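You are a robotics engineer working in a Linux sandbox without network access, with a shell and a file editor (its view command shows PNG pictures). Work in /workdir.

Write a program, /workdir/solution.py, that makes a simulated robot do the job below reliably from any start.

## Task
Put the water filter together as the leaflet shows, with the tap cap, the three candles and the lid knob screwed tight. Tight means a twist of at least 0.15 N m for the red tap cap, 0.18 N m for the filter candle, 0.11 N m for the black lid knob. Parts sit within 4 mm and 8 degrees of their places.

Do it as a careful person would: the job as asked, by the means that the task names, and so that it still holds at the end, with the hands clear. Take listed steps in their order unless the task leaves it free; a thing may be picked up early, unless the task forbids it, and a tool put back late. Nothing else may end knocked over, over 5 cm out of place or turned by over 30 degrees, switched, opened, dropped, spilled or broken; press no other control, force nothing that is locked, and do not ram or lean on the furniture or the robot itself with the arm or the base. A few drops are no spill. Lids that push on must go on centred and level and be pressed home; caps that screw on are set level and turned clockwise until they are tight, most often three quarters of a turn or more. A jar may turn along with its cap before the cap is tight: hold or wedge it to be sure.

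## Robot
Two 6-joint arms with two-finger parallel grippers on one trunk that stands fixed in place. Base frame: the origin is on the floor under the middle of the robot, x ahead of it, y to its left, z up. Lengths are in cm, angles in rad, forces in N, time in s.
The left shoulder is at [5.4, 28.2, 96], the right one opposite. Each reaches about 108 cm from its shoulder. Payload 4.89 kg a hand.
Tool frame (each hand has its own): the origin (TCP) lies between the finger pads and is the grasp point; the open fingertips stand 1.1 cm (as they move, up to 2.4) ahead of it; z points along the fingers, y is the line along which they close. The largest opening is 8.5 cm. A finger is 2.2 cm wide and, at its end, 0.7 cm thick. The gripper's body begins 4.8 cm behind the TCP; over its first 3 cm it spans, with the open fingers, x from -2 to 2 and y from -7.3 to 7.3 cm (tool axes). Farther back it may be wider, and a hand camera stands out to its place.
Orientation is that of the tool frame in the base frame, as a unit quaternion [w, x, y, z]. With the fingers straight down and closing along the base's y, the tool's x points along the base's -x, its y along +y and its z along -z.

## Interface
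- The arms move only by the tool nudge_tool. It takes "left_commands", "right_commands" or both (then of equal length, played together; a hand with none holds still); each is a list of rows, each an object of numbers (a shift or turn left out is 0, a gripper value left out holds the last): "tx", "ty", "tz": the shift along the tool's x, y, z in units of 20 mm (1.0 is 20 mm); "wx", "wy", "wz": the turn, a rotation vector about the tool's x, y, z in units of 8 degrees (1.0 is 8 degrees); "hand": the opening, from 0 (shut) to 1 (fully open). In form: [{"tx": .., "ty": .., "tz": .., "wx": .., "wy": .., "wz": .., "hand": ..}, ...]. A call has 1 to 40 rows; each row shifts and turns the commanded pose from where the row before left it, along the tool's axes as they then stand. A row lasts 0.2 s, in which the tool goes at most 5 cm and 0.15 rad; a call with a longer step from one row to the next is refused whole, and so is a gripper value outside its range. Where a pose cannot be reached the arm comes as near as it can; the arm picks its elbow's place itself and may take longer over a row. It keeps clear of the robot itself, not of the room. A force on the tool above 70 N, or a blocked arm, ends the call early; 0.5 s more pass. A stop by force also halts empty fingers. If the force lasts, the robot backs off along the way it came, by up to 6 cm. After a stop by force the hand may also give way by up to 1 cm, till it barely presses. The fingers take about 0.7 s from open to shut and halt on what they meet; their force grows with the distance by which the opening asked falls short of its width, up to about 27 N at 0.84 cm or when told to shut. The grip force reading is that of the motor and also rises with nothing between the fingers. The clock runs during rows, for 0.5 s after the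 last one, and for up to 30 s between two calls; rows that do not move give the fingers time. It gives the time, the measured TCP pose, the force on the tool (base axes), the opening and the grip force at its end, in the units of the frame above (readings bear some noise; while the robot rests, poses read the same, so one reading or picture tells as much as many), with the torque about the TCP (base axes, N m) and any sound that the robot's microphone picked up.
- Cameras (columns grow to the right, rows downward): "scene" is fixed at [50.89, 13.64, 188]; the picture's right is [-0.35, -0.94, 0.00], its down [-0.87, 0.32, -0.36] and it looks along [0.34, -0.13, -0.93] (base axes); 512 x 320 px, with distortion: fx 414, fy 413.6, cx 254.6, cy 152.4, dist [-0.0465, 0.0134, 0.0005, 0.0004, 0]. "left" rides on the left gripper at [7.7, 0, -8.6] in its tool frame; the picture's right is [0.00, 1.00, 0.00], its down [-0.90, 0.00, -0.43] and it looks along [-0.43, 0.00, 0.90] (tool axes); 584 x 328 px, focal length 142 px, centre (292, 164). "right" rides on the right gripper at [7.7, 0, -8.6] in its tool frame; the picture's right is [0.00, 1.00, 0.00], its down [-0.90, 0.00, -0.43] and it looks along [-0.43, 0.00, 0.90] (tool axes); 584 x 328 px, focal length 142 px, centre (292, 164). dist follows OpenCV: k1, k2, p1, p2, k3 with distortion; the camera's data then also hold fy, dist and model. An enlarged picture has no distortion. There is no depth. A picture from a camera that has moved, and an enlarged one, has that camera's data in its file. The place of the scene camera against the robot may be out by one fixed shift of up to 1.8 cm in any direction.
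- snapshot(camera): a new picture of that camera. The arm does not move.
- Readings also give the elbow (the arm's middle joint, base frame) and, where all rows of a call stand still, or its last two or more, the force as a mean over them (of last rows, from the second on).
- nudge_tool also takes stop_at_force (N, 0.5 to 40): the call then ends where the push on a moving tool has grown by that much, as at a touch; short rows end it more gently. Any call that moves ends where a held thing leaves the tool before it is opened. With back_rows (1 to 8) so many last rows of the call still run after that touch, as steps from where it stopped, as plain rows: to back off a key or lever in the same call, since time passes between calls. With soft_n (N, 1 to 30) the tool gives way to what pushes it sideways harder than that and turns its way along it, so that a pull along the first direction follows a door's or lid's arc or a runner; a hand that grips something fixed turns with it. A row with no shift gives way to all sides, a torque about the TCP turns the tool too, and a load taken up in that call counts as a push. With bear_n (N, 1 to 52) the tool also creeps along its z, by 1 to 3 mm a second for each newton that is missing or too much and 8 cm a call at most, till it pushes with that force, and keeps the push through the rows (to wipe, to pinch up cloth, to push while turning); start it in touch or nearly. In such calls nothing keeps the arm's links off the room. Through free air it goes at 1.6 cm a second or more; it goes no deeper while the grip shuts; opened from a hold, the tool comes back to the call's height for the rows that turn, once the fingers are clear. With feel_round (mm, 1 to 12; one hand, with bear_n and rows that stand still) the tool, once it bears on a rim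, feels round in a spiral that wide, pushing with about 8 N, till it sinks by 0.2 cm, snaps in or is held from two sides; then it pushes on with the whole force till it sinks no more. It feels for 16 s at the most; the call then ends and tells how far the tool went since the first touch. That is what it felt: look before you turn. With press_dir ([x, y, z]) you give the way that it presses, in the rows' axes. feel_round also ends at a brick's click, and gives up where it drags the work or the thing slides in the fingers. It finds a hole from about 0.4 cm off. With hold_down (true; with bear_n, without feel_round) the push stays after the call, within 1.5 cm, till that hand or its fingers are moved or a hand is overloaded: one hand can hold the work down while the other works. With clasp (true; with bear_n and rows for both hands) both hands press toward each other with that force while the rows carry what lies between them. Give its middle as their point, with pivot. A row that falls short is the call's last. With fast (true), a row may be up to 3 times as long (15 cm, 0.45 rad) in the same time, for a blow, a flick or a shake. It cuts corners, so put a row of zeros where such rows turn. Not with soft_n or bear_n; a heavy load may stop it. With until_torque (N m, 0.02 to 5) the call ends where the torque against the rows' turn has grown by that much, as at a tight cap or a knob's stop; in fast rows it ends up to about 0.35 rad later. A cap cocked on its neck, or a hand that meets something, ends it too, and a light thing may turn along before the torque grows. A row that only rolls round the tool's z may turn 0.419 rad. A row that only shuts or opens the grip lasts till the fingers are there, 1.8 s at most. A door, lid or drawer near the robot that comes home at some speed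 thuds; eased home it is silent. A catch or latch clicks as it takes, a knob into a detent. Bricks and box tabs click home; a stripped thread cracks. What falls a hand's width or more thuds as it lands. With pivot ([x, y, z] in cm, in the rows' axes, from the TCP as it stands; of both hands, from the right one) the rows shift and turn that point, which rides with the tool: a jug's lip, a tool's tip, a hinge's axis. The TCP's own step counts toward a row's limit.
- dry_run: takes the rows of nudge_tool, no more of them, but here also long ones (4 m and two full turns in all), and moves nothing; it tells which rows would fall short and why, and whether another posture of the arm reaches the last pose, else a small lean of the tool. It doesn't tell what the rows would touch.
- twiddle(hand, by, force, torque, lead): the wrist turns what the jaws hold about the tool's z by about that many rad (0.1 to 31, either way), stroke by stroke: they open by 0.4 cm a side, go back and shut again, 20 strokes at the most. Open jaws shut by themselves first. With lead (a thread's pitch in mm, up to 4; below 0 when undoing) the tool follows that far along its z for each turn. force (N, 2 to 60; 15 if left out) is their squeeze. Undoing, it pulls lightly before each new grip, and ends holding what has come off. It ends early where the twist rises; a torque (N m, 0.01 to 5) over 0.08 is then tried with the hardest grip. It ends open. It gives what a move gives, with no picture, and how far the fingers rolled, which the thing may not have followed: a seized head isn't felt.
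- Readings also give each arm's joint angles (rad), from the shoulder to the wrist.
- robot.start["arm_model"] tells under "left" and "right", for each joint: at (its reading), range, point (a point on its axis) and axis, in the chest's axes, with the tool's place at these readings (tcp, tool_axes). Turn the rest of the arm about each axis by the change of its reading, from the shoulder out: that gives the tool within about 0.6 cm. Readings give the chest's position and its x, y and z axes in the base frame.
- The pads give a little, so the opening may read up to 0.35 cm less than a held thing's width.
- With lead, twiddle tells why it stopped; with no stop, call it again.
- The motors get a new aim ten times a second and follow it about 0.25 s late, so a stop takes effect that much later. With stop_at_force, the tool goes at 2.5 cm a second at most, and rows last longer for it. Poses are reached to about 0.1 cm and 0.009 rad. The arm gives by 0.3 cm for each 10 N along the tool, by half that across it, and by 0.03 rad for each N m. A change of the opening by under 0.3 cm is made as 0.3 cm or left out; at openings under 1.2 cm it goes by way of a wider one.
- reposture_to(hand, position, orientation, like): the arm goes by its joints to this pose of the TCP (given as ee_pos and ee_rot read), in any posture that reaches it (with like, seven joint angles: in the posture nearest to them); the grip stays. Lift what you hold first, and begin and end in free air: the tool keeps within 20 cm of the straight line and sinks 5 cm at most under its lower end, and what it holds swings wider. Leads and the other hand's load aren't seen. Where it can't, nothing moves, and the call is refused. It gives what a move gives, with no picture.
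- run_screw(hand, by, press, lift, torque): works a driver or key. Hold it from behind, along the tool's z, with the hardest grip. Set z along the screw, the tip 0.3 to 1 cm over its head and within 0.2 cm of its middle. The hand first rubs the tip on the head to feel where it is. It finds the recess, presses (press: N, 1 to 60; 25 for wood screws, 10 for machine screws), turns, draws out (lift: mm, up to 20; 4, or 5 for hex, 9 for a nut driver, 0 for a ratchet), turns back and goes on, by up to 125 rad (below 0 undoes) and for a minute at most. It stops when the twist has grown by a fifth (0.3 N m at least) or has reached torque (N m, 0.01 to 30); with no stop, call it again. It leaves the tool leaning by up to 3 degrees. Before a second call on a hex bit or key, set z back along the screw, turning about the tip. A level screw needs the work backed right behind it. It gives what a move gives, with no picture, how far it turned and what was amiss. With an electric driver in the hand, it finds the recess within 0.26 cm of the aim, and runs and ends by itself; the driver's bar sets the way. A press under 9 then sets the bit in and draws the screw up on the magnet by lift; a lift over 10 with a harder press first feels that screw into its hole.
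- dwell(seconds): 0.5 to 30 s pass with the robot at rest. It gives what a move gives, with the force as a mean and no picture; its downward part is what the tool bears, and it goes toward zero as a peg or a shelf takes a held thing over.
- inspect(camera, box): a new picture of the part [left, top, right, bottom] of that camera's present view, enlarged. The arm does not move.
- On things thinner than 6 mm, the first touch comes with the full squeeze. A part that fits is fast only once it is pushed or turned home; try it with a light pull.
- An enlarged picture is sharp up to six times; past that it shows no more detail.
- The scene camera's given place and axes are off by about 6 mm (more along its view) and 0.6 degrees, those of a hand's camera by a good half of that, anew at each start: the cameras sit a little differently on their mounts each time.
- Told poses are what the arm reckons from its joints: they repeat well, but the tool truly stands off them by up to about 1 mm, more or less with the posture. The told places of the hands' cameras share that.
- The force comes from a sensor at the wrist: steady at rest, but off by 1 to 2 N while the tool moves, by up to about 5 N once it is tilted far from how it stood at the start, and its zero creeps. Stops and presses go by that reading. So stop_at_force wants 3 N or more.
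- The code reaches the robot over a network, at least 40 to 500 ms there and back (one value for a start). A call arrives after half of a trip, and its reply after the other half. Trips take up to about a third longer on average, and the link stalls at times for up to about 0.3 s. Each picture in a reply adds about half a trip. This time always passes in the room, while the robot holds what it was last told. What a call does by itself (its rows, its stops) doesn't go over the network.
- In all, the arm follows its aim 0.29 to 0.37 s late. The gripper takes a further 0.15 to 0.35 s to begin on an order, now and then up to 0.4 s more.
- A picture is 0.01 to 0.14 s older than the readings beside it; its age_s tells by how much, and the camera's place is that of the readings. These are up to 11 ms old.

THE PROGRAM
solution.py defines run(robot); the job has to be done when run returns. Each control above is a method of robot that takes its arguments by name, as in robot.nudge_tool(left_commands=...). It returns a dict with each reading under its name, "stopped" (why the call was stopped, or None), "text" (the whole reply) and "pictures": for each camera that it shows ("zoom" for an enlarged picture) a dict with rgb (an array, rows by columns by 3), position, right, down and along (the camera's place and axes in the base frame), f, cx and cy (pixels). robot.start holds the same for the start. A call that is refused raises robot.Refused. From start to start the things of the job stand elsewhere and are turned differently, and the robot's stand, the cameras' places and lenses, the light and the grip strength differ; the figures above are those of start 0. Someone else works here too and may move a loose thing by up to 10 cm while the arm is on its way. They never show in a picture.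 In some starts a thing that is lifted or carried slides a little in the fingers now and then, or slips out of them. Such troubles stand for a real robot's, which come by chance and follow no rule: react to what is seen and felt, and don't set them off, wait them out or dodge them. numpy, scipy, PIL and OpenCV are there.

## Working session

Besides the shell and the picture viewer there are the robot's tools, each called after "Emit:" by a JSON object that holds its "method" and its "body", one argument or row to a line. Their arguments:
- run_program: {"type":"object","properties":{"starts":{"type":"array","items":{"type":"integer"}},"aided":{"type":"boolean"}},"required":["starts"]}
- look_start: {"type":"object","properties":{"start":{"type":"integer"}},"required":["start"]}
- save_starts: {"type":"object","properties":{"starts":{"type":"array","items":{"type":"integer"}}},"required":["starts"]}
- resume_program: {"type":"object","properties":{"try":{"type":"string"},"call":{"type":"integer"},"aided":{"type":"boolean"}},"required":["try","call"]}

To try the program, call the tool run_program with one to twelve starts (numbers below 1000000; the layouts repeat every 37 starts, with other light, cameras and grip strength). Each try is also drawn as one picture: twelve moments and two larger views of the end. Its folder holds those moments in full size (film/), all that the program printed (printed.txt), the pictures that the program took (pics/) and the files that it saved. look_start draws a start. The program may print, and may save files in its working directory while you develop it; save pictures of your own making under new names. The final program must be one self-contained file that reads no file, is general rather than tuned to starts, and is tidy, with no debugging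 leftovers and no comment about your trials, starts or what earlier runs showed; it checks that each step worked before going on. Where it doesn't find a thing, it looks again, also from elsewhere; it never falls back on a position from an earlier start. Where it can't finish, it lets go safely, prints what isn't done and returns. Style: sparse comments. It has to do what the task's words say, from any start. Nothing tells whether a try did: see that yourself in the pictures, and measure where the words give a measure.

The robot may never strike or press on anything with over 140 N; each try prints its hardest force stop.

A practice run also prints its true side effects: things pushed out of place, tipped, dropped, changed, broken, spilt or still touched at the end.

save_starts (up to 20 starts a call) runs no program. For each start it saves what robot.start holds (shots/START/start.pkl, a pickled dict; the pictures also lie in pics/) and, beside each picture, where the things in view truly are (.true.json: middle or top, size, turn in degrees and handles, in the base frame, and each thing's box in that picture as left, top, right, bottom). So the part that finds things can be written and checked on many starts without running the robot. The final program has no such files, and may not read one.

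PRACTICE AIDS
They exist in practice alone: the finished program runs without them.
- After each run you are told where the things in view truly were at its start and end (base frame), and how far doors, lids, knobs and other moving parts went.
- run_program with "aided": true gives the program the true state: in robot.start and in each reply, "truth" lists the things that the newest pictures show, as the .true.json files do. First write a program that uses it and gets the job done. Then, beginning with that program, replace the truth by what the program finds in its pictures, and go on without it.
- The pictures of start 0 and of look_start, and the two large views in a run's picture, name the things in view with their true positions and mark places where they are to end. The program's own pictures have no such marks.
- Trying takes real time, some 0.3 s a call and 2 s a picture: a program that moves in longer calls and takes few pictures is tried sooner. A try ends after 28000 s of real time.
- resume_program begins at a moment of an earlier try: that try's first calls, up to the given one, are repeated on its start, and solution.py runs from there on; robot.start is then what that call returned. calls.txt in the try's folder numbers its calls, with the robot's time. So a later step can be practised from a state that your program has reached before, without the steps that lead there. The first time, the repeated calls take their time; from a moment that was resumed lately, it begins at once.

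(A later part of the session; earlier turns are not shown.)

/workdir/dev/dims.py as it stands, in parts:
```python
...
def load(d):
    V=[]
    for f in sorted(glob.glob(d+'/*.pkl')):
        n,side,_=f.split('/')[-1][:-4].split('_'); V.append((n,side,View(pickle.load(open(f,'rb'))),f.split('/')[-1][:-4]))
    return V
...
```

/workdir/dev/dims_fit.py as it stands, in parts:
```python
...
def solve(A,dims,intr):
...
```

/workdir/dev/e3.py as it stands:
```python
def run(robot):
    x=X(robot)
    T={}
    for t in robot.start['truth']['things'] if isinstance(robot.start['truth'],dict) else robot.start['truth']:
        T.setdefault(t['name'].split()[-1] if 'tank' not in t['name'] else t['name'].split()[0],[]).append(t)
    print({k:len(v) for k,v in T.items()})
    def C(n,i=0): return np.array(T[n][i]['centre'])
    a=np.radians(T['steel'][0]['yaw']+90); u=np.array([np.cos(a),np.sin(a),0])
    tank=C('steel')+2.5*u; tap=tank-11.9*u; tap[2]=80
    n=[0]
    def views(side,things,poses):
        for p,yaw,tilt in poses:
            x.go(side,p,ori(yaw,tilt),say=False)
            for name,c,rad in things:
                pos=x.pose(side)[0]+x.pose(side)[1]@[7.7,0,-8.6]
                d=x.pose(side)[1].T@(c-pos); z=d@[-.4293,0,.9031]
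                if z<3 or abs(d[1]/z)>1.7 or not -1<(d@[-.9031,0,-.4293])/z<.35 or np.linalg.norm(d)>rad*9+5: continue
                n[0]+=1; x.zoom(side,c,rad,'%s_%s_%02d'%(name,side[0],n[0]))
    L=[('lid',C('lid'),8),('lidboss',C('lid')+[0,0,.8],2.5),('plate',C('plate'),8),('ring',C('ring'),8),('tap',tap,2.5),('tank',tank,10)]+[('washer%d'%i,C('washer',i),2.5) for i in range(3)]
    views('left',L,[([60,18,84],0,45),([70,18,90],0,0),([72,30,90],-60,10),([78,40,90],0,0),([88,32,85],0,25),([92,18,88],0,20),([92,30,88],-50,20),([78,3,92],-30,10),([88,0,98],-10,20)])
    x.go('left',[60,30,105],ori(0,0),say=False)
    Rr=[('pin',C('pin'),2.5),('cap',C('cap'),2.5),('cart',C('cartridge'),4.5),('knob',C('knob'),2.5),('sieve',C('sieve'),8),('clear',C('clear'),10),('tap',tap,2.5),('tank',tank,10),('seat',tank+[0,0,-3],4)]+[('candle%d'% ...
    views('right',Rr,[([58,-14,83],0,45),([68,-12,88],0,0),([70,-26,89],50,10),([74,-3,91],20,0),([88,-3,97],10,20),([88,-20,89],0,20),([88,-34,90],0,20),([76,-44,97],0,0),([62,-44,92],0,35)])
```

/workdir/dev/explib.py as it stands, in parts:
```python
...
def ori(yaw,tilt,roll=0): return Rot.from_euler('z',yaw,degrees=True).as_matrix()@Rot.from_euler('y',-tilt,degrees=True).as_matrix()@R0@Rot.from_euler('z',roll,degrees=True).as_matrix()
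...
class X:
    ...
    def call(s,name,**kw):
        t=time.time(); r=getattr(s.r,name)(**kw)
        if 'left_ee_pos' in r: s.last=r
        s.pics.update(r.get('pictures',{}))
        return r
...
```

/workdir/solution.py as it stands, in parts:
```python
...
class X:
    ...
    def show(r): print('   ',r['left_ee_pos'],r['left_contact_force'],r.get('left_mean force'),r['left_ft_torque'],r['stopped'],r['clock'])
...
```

View /workdir/tmp/m1.png

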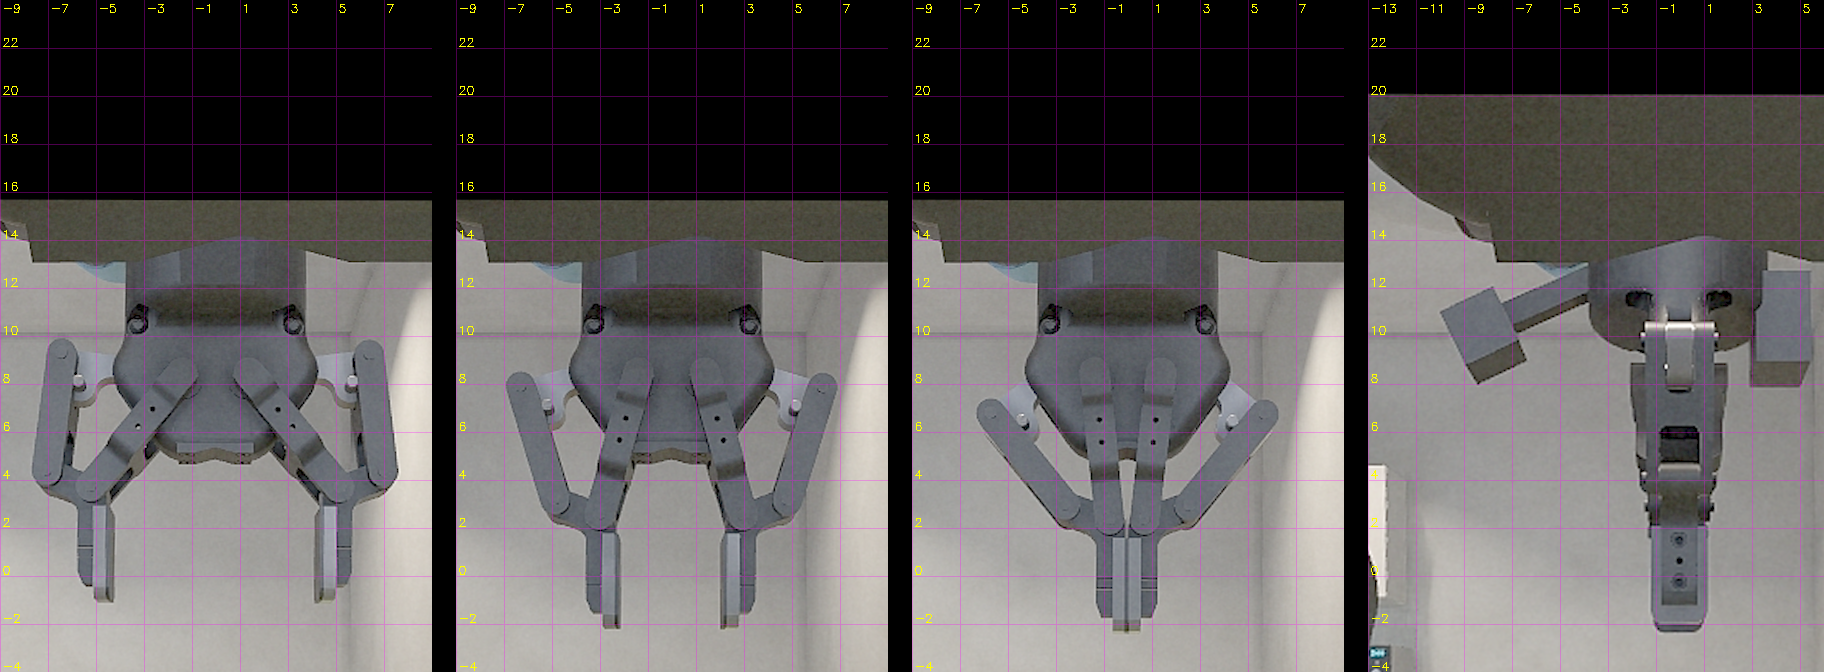

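```bash
cd /workdir; cat > src/a_head.py <<'E'
"""Assembles the water filter: pin, tap cap, cartridge, plate, washers, candles, ring, upper tank, sieve, lid, knob.

Every part is a solid of revolution. Its outline is fitted to pictures of the hand cameras, on the table, in the
fingers and in its place. Lengths are in cm, angles in rad.
"""
from functools import cached_property

import cv2
import numpy as np
from scipy.ndimage import distance_transform_edt, maximum_filter
from scipy.spatial.transform import Rotation

UP = np.array([0., 0., 1.])
DEG = np.pi / 180
TABLE = 74.


class Trouble(Exception):
    """A step has not worked."""


def turn(vector):
    return Rotation.from_rotvec(vector).as_matrix()


def turn_of(matrix):
    return Rotation.from_matrix(matrix).as_rotvec()


def heading(angle):
    return np.array([np.cos(angle), np.sin(angle), 0.])


def bearing(vector):
    return np.arctan2(vector[1], vector[0])


def wrap(angle, period=2 * np.pi):
    return (angle + period / 2) % period - period / 2


def span(vector):
    return np.hypot(vector[..., 0], vector[..., 1])


def swing(a, b):
    """The shortest rotation that takes direction a to direction b."""
    axis = np.cross(a, b)
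    size = np.linalg.norm(axis)
    return turn(axis / max(size, 1e-9) * np.arctan2(size, a @ b))


E
cat > src/b_shapes.py <<'E'
# ---------------------------------------------------------------- the parts

class Shape:
    """A profile of (radius, height, edge, colour) points, running from the bottom round the outside to the top.

    edge weighs how clearly that circle shows; colour is that of the face which ends there.
    """
    CELL = .05

    def __init__(self, *points, glass=False):
        self.profile = np.array([p[:2] for p in points], float)
        self.edges = [p[2] for p in points]
        self.colours = [p[3] if len(p) > 3 else None for p in points]
        self.glass = glass
        self.radius, self.height = self.profile.max(0)

    @cached_property
    def distances(self):
        """Distance to the solid and all that lies under it, by height (from -4) and radius."""
        solid = np.zeros((int((self.height + 8) / self.CELL), int((self.radius + 4) / self.CELL)), np.uint8)
        cv2.fillPoly(solid, [np.round((self.profile + [0, 4]) / self.CELL).astype(np.int32)], 1)
        solid = np.maximum.accumulate(solid[::-1], 0)[::-1]
        return (distance_transform_edt(1 - solid) - distance_transform_edt(solid)) * self.CELL

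    def hides(self, points, eye):
        """Which points the solid hides from the eye, both in its own frame."""
        rays = eye - points
        length = np.linalg.norm(rays, axis=1)[:, None]
        (r0, z0), (r1, z1) = self.profile[:-1].T, self.profile[1:].T
        flat = z0 == z1
        slope = (r1 - r0) / np.where(flat, 1, z1 - z0)
        (x, y, z), (dx, dy, dz) = points.T[..., None], (rays / length).T[..., None]
        t = (z0 - z) / np.where(np.abs(dz) < 1e-9, 1e-9, dz)
        r = np.hypot(x + t * dx, y + t * dy)
        hit = flat & (t > .06) & (t < length) & ((r - r0) * (r - r1) < 0)
        r = r0 + slope * (z - z0)
        a, b, c = dx * dx + dy * dy - (slope * dz) ** 2, x * dx + y * dy - r * slope * dz, x * x + y * y - r * r
        root = np.sqrt(np.maximum(b * b - a * c, 0))
        for sign in (-1, 1):
            t = (sign * root - b) / np.where(np.abs(a) < 1e-9, 1e-9, a)
            hit |= ~flat & (root > 0) & (t > .06) & (t < length) & ((z + t * dz - z0) * (z + t * dz - z1) < 0)
        return hit.any(1)


SHAPES = {
    'tank': Shape((0, 0, 0), (7.98, 0, .5), (7.98, 2.5, .5, 'black'), (7.48, 3, .5), (7.48, 12.5, 1), (7.25, 12.5, .5),
                  (7.25, 3.4, .3), (2.7, 3.4, .3), (2.7, 4.5, .5), (2.35, 4.5, .3), (2.35, 3.4, .3), (0, 3.4, 0, 'grey')),
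    'tap': Shape((0, 0, 0), (1.1, 0, .7), (1.1, 2.8, .7, 'white'), (1, 2.9, .3), (.77, 2.9, .3, 'white'), (.66, 2.78, 1),
                 (.66, .3, 0), (0, .3, 0)),
    'pin': Shape((0, 0, 0), (.48, 0, 0), (.6, .12, .7), (.6, 3.28, 1, 'orange'), (.48, 3.4, .4), (0, 3.4, 0, 'orange')),
    'cap': Shape((0, 0, 0), (1.55, 0, .7), (1.55, 2.9, 1, 'red'), (1.4, 3.05, .4), (0, 3.05, 0, 'red')),
    'cartridge': Shape((0, 0, 0), (2.1, 0, 0), (2.25, .15, .7), (2.25, 1.57, .7, 'white'), (2.25, 5.17, .7),
                       (2.25, 6.6, 1, 'white'), (2.1, 6.75, .4), (0, 6.75, 0, 'white')),
    'plate': Shape((0, 0, 0), (6.9, 0, 0), (7.1, .8, 0), (7.9, .8, .7), (7.9, 1.3, 1), (7.08, 1.3, .5, 'white'),
                   (7.08, 2.9, .5), (6.88, 3.1, .3), (6.6, 3.1, 1, 'white'), (6.6, 1.3, .5), (0, 1.3, 0, 'white')),
    'stud': Shape((0, 0, 0), (.58, 0, .3), (.58, 1.85, .3, 'white'), (.45, 2, .3), (.3, 2, 1), (0, 2, 0, 'black')),
    'washer': Shape((.68, 0, .5), (1.6, 0, .7), (1.6, .5, 1, 'black'), (.68, .5, 1, 'black'), (.68, 0, 0)),
    'candle': Shape((0, 0, 0), (1.8, 0, .7), (1.8, 1.8, 1, 'blue'), (1.8, 6.2, 0, 'white'), (1.5, 6.9, 1),
                    (0, 7.2, 0, 'white')),
    'ring': Shape((7.16, 0, .5), (7.9, 0, .7), (7.9, .88, 1), (7.2, .88, 1, 'yellow'), (7.16, 0, 0)),
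    'upper tank': Shape((7.2, 0, .5), (7.5, 0, 1), (7.5, 10, 1, 'teal'), (7.2, 10, .5), (7.2, 0, 0), glass=True),
    'sieve': Shape((0, 0, 0), (6.9, 0, .3), (6.9, 1.4, 0), (7.8, 1.4, .5), (7.8, 1.78, 1), (6.63, 1.78, 1, 'blue'),
                   (6.63, .33, 1), (.79, .33, 1), (.79, 1.78, .5, 'blue'), (0, 1.78, 0, 'blue')),
    'lid': Shape((0, 0, 0), (6.5, 0, 0), (6.5, .7, 0), (7.8, .7, .5), (7.8, .94, 1), (1.3, 1.6, .5, 'grey'),
                 (1.3, 2.8, .5), (.36, 2.8, .3), (.36, 4.2, .3), (0, 4.2, 0)),
    'knob': Shape((0, 0, 0), (1.6, 0, 1), (1.6, 2.2, .5, 'black'), (1.31, 2.5, .3), (0, 2.5, 0, 'black')),
}


class Body:
    """A part: the middle of its foot, and its axes."""

    def __init__(self, kind, pos, rot=None):
        self.kind, self.shape = kind, SHAPES[kind]
        self.pos = np.array(pos, float)
        self.rot = np.eye(3) if rot is None else np.array(rot)

    def copy(self):
        return Body(self.kind, self.pos, self.rot)

    @property
    def middle(self):
        return self.pos + self.rot[:, 2] * self.shape.height / 2

    @property
    def top(self):
        return self.pos[2] + self.shape.height

    @property
    def lean(self):
        return np.arccos(np.clip(self.rot[2, 2], -1, 1))

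    def local(self, points):
        return (points - self.pos) @ self.rot

    def world(self, points):
        return points @ self.rot.T + self.pos

    def distance(self, points):
        table, cell = self.shape.distances, self.shape.CELL
        p = self.local(points)
        rows = np.clip(np.round((p[..., 2] + 4) / cell).astype(int), 0, table.shape[0] - 1)
        return table[rows, np.minimum(np.round(span(p) / cell).astype(int), table.shape[1] - 1)]


def finger_tip(opening):
    """How far the fingertips stand ahead of the TCP."""
    return np.sqrt(5.67 ** 2 - (opening / 2 - .55) ** 2) - 3.25


def hand_boxes(opening):
    """The gripper as boxes (low corner, high corner) in the tool frame."""
    y, z = opening / 2, finger_tip(opening)
    finger = [((-1.1, y, z - 3.8), (1.1, y + .7, z)), ((-.8, y + .7, z - 4.2), (.8, y + 1.25, z - .55)),
              ((-1.5, y, z - 5.6), (1.5, y + 3.1, z - 3.9)), ((-1.5, 2, -9.8), (1.5, min(7.3, y + 5.2), z - 5.6))]
    mirrored = [((a[0], -b[1], a[2]), (b[0], -a[1], b[2])) for a, b in finger]
    body = [((-2, -4.2, -9), (2, 4.2, -4.8)), ((-5.4, -3.8, -15), (3.8, 3.8, -9)),
            ((-5, -5, -30), (5, 5, -15)), ((6.4, -2.2, -12), (10, 2.2, -8))]
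    return np.array(finger + mirrored + body)


E
cat > src/c_vision.py <<'E'
# ---------------------------------------------------------------- seeing

class View:
    """A picture, with the camera's corrected pose and the pose of the hand that carries it."""

    def __init__(self, picture, tool, opening, mount, table_colour=None):
        self.rgb = picture['rgb']
        self.size = np.array(self.rgb.shape[1::-1])
        self.f = picture['f']
        self.centre = np.array([picture['cx'], picture['cy']]) - .5
        self.tool, self.opening = tool, opening
        self.image = cv2.GaussianBlur(np.sqrt(self.rgb.astype(np.float32) + 6), (0, 0), 1)
        self.table_colour = table_colour
        self.masks = {}
        self.set_mount(mount)

    def set_mount(self, mount):
        self.eye, self.axes = self.tool[0] + self.tool[1] @ mount[0], self.tool[1] @ mount[1]

    def project(self, points):
        p = (points - self.eye) @ self.axes
        return self.centre + self.f * p[..., :2] / np.maximum(p[..., 2:], .01)

    def scale(self, point):
        """Pixels a cm at a point."""
        return self.f / max((point - self.eye) @ self.axes[:, 2], 1)

    @staticmethod
    def sample(image, pixels):
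        pixels = pixels.astype(np.float32)
        return cv2.remap(image, pixels[..., 0], pixels[..., 1], cv2.INTER_LINEAR)

    @cached_property
    def grain(self):
        """Edge direction (as a doubled angle), with a length near 1 on a clear edge."""
        gx, gy = (cv2.Sobel(self.image, cv2.CV_32F, *d, scale=1 / 8) for d in ((1, 0), (0, 1)))
        xx, yy, xy = (cv2.GaussianBlur((a * b).sum(2), (0, 0), .7) for a, b in ((gx, gx), (gy, gy), (gx, gy)))
        floor = 2 * np.median(xx + yy) + .08 ** 2
        return np.dstack([xx - yy, 2 * xy]) / (xx + yy + min(floor, .2 ** 2))[..., None]

    @cached_property
    def tones(self):
        """Redness, blueness and brightness as logarithms, all zero on the table."""
        r, g, b = 2 * np.log(self.image).transpose(2, 0, 1)
        tones = np.dstack([r - g, b - g, np.maximum(r, np.maximum(g, b))])
        return tones - (0 if self.table_colour is None else self.table_colour).astype(np.float32)

    def mask(self, colour):
        if colour not in self.masks:
            self.masks[colour] = COLOURS[colour](*self.tones.transpose(2, 0, 1)).astype(np.float32)
        return self.masks[colour]

    def sees(self, points, others=()):
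        """Which points lie in the picture and are hidden neither by the hand nor by the other bodies."""
        pixels = self.project(points)
        seen = ((pixels > 3) & (pixels < self.size - 4)).all(1)
        eye = (self.eye - self.tool[0]) @ self.tool[1]
        rays = (points - self.eye) @ self.tool[1] + 1e-9
        boxes = hand_boxes(self.opening)[:9, :, None] + np.array([-.08, .08])[:, None, None]
        t = (boxes - eye) / rays
        enter, leave = t.min(1).max(2), t.max(1).min(2)
        seen &= ~((enter < leave) & (leave > 0) & (enter < 1)).any(0)
        for other in others:
            if not other.shape.glass and seen.any():
                seen[seen] = ~other.shape.hides(other.local(points[seen]), other.local(self.eye))
        return seen


def above(value, level, width):
    return np.clip((value - level) / width + .5, 0, 1)


COLOURS = {
    'red': lambda r, b, v: above(r, .55, .2) * above(b, .1, .15),
    'orange': lambda r, b, v: above(r, .3, .15) * above(-b, -.08, .15) * above(r + b, -.25, .2),
    'yellow': lambda r, b, v: above(r, .1, .1) * above(-b, .25, .2) * above(-r, -.5, .1),
    'blue': lambda r, b, v: above(b, .5, .15) * above(-r, .1, .15),
    'white': lambda r, b, v: above(b, .12, .08) * above(-b, -.55, .1) * above(-np.abs(r - .1), -.2, .1) * above(v, -.45, .3),
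    'grey': lambda r, b, v: above(b, .12, .08) * above(-b, -.65, .1) * above(-np.abs(r - .08), -.25, .1),
    'black': lambda r, b, v: above(b, .12, .1) * above(-v, .4, .25) * above(-np.abs(r - .05), -.3, .1),
    'teal': lambda r, b, v: above(-r, .04, .06) * above(b, .07, .08) * above(-b, -.55, .1),
}


class Outline:
    """The edges and the coloured faces of a body that a view should show."""

    def __init__(self, view, body, others=(), pitch=6):
        shape, eye = body.shape, body.local(view.eye)
        step = pitch / view.scale(body.middle)
        points, tangents, weights, faces, colours = [], [], [], [], []

        def circle(radius, height, most):
            angles = np.linspace(0, 2 * np.pi, int(np.clip(2 * np.pi * radius / step, 12, most)), endpoint=False)
            return np.c_[radius * np.cos(angles), radius * np.sin(angles), 0 * angles + height]

        for i, (r, z) in enumerate(shape.profile):
            r0, z0 = shape.profile[max(i - 1, 0)]
            if shape.edges[i]:
                points.append(circle(r, z, 90))
                tangents.append(np.cross(UP, points[-1]) / r)
                weights.append(np.full(len(points[-1]), shape.edges[i] * min(r * 2 * np.pi / step / len(points[-1]), 1.5)))
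            if r == r0 and z - z0 > .45 and span(eye) > 1.1 * r:
                count = int(np.clip((z - z0) * span(eye) / np.linalg.norm(eye) / step, 1, 25))
                heights = z0 + (z - z0) * (np.arange(count) + .5) / count
                for sign in (-1, 1):
                    side = heading(bearing(eye) + sign * np.arccos(r / span(eye))) * (r + .004)
                    points.append(side + heights[:, None] * UP)
                    tangents.append(np.tile(UP, (count, 1)))
                    weights.append(np.ones(count))
            if shape.colours[i]:
                for mix in (.35, .65):
                    faces.append(circle(r0 + mix * (r - r0) + .01, z0 + mix * (z - z0) + .01, 16))
                    colours += [shape.colours[i]] * len(faces[-1])
        count = sum(map(len, points))
        both = np.vstack(points + faces)
        open_ = np.ones(len(both), bool) if shape.glass else ~shape.hides(both, eye)
        both = body.world(both)
        seen = open_ & view.sees(both, others)
        weights = np.concatenate(weights)
        self.view = view
        self.share = weights[seen[:count]].sum() / max(weights[open_[:count]].sum(), 1e-9)
        self.points, self.weights = both[:count][seen[:count]], weights[seen[:count]]
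        self.faces, self.colours = both[count:][seen[count:]], np.array(colours)[seen[count:]]
        self.pixels = view.project(self.points)
        along = view.project(self.points + .01 * np.vstack(tangents)[seen[:count]] @ body.rot.T) - self.pixels
        self.normals = along[:, ::-1] * [1, -1] / (np.linalg.norm(along, axis=1)[:, None] + 1e-12)

    def score(self, shifts=np.zeros((1, 3))):
        """For each shift of the body, how well edges and colours agree with the picture (0 to 1 each)."""
        view = self.view
        if len(self.points) < 8:
            return np.zeros(len(shifts)), np.zeros(len(shifts))
        nx, ny = self.normals.T
        grain = view.sample(view.grain, view.project(self.points + shifts[:, None]))
        edge = (grain * np.c_[nx * nx - ny * ny, 2 * nx * ny]).sum(2) @ self.weights / self.weights.sum()
        shares = [view.sample(view.mask(c), view.project(self.faces[self.colours == c] + shifts[:, None])).mean(1)
                  for c in set(self.colours) if (self.colours == c).sum() > 2]
        return np.maximum(edge, 0), np.mean(shares, 0) if shares else np.full(len(shifts), .5)

    def match(self, reach):
        """For each point: how far off the nearest edge lies, how sure that is, and its pixels a cm of shift."""
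        view, normals = self.view, self.normals
        steps = np.arange(-reach - 1, reach + 1.01, .5)
        line = self.pixels[:, None] + steps[:, None] * normals[:, None]
        tones = sum(view.sample(view.image, line + k * (normals[:, ::-1] * [1, -1])[:, None]) for k in (-1.5, 0, 1.5)) / 3
        slope = np.linalg.norm(tones[:, 2:] - tones[:, :-2], axis=2)
        before, here, after, steps = slope[:, :-2], slope[:, 1:-1], slope[:, 2:], steps[2:-2]
        merit = ((here >= before) & (here >= after)) * here / (here + .4) * np.exp(-.5 * (steps / (.6 * reach)) ** 2)
        best = np.arange(len(merit)), merit.argmax(1)
        a, b, c = before[best], here[best], after[best]
        offsets = steps[best[1]] + np.clip(.25 * (a - c) / np.minimum(a - 2 * b + c, -1e-6), -.5, .5)
        sure = (merit[best] > 0) * b * b / (b * b + .3 ** 2) * self.weights
        p = (self.points - view.eye) @ view.axes
        rates = np.c_[normals, -(normals * p[:, :2]).sum(1) / p[:, 2]] * view.f / p[:, 2:] @ view.axes.T
        return offsets, sure, rates


def robust_step(jacobian, offsets, sure, prior, stiffness, width):
    """A least-squares step that gives little weight to stray edges and is drawn to the prior."""
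    step = np.zeros(jacobian.shape[1])
    for _ in range(4):
        weights = sure / (1 + ((offsets - jacobian @ step) / width) ** 2) / 8
        weighted = jacobian.T * weights
        step = np.linalg.solve(weighted @ jacobian + np.diag(stiffness), weighted @ offsets + stiffness * prior)
    return step


FLAT = (3, 3, 1e-3, 1e-4, 1e-4, 1e-4)


def fit(views, body, others=(), slack=FLAT, axes=np.eye(3), reach=.3):
    """Moves the body onto its edges. slack: how far it may shift and turn, along and about the given axes."""
    moved, stiffness = np.zeros(6), 1 / np.array(slack, float) ** 2
    for share in (1, .7, .45, .3, .15, 0):
        rows = []
        for view in views:
            outline = Outline(view, body, others)
            if len(outline.points) >= 8:
                pixels = max(3, share * reach * view.scale(body.middle))
                offsets, sure, rates = outline.match(pixels)
                rows.append((np.c_[rates @ axes, np.cross(outline.points - body.middle, rates) @ axes], offsets, sure,
                             np.full(len(sure), pixels / 3)))
        if not rows:
            break
        jacobian, offsets, sure, width = (np.concatenate(part) for part in zip(*rows))
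        step = robust_step(jacobian, offsets, sure, -moved, stiffness, width)
        moved += step
        middle = body.middle + axes @ step[:3]
        body.rot = turn(axes @ step[3:]) @ body.rot
        body.pos += middle - body.middle
    return body


def merit(edge, colour):
    return edge * (.25 + .75 * colour)


def quality(view, body, others=()):
    """How well the picture bears the body out, and how much of it is in sight."""
    outline = Outline(view, body, others)
    return float(merit(*outline.score())[0]), outline.share


def slide(view, body, radius, others=(), plane=np.eye(3)[:2]):
    """Shifts the body to where it agrees best with the picture, within a radius."""
    step = max(2 / view.scale(body.middle), radius / 20)
    grid = np.arange(-np.ceil(radius / step), np.ceil(radius / step) + .1) * step
    shifts = np.stack(np.meshgrid(grid, grid), -1).reshape(-1, 2) @ plane
    body.pos += shifts[merit(*Outline(view, body, others, 8).score(shifts)).argmax()]
    return body


def search(view, kind, height, area, count=4):
    """The best upright bodies of a kind in an area (x0, x1, y0, y1), as (quality, body), best first."""
    step, side = .3, 24
    xs, ys = (np.arange(low, high + side * step, step) for low, high in (area[:2], area[2:]))
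    grid = (np.arange(side) - side // 2) * step
    shifts = np.stack(np.meshgrid(grid, grid, [0], indexing='ij'), -1).reshape(-1, 3)
    scores = np.zeros((len(xs), len(ys)))
    for i in range(0, len(xs) - side, side):
        for j in range(0, len(ys) - side, side):
            outline = Outline(view, Body(kind, (xs[i + side // 2], ys[j + side // 2], height)), pitch=8)
            if outline.share > .25:
                scores[i:i + side, j:j + side] = merit(*outline.score(shifts)).reshape(side, side)
    peaks = np.argwhere((scores == maximum_filter(scores, 9)) & (scores > .05))
    found = []
    for i, j in sorted(peaks, key=lambda p: -scores[tuple(p)])[:count]:
        body = fit([view], slide(view, Body(kind, (xs[i], ys[j], height)), .6))
        value, share = quality(view, body)
        found.append((value * min(1, share / .6), body))
    return sorted(found, key=lambda f: -f[0])


def calibrate(views, body, mount):
    """The camera's mount, and the body's place, that make all views of the body agree."""
    moved, stiffness = np.zeros(9), 1 / np.array([.4] * 3 + [.008] * 3 + [3, 3, .3]) ** 2
    for reach in (.8, .6, .45, .3, .2, .12, .08, 0, 0):
        rows = []
        for view in views:
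            view.set_mount(mount)
            outline = Outline(view, body)
            if len(outline.points) >= 8:
                pixels = max(3, reach * view.scale(body.middle))
                offsets, sure, rates = outline.match(pixels)
                axes = view.tool[1]
                rows.append((np.c_[-rates @ axes, -np.cross(outline.points - view.eye, rates) @ axes, rates], offsets, sure,
                             np.full(len(sure), pixels / 3)))
        jacobian, offsets, sure, width = (np.concatenate(part) for part in zip(*rows))
        step = robust_step(jacobian, offsets, sure, -moved, stiffness, width)
        moved += step
        mount = mount[0] + step[:3], turn(step[3:6]) @ mount[1]
        body.pos += step[6:]
    for view in views:
        view.set_mount(mount)
    return mount


E
cat > dev/e5.py <<'E'
def run(robot):
    x=X(robot)
    pickle.dump({k:v for k,v in robot.start.items()},open('start.pkl','wb'))
    for k,(xx,yy,zz,t) in enumerate([(74,24,112,10),(84,30,108,0)]):
        ps={'left':np.array([xx,yy,zz]),'right':np.array([xx,-yy,zz])}
        rows={s:x.rows(s,ps[s],ori(0,t),hand=0.) for s in ps}
        n=max(map(len,rows.values()))
        x.call('nudge_tool',**{s+'_commands':rows[s]+[{}]*(n-len(rows[s])) for s in ps})
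        for s in ps:
            r=x.call('inspect',camera=s,box=[142,20,442,188] if k==0 else [112,0,472,202])
            pickle.dump(r['pictures']['zoom'],open('survey%d_%s.pkl'%(k,s),'wb'))
E
cat dev/explib.py dev/e5.py > solution.py; python3 -c "
import pickle,numpy as np
from scipy.spatial.transform import Rotation as R
for s in range(8):
    d=pickle.load(open(f'shots/{s}/start.pkl','rb'))
    for c in ('left','right'):
        q=d[c+'_ee_rot']; M=R.from_quat(q[1:]+q[:1]).as_matrix(); p=d['pictures'][c]
        print(np.round(M.T@(p['position']-np.array(d[c+'_ee_pos'])),2),np.round(M.T@p['along'],4),end=' ')
    print()
"
```

```text
[ 7.82 -0.05 -8.67] [-4.293e-01 -1.000e-04  9.031e-01] [ 7.67 -0.06 -8.63] [-0.4304 -0.      0.9026] 
[ 7.82  0.01 -8.65] [-4.300e-01  3.000e-04  9.028e-01] [ 7.7  -0.04 -8.54] [-0.4306  0.001   0.9025] 
[ 7.8   0.05 -8.64] [-4.300e-01  3.000e-04  9.028e-01] [ 7.66 -0.03 -8.64] [-0.4292  0.0017  0.9032] 
[ 7.71 -0.12 -8.66] [-4.302e-01 -9.000e-04  9.027e-01] [ 7.69 -0.05 -8.63] [-4.300e-01  6.000e-04  9.029e-01] 
[ 7.75  0.08 -8.64] [-4.294e-01 -6.000e-04  9.032e-01] [ 7.69  0.01 -8.62] [-4.288e-01  1.000e-04  9.035e-01] 
[ 7.82 -0.02 -8.66] [-4.314e-01 -7.000e-04  9.021e-01] [ 7.69 -0.02 -8.64] [-4.314e-01 -3.000e-04  9.022e-01] 
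[ 7.74  0.11 -8.64] [-0.4309 -0.0016  0.9024] [ 7.71 -0.01 -8.64] [-0.4309 -0.      0.9024] 
[ 7.59  0.1  -8.65] [-0.4304 -0.0018  0.9026] [ 7.66  0.01 -8.64] [-4.304e-01 -4.000e-04  9.026e-01] 
```

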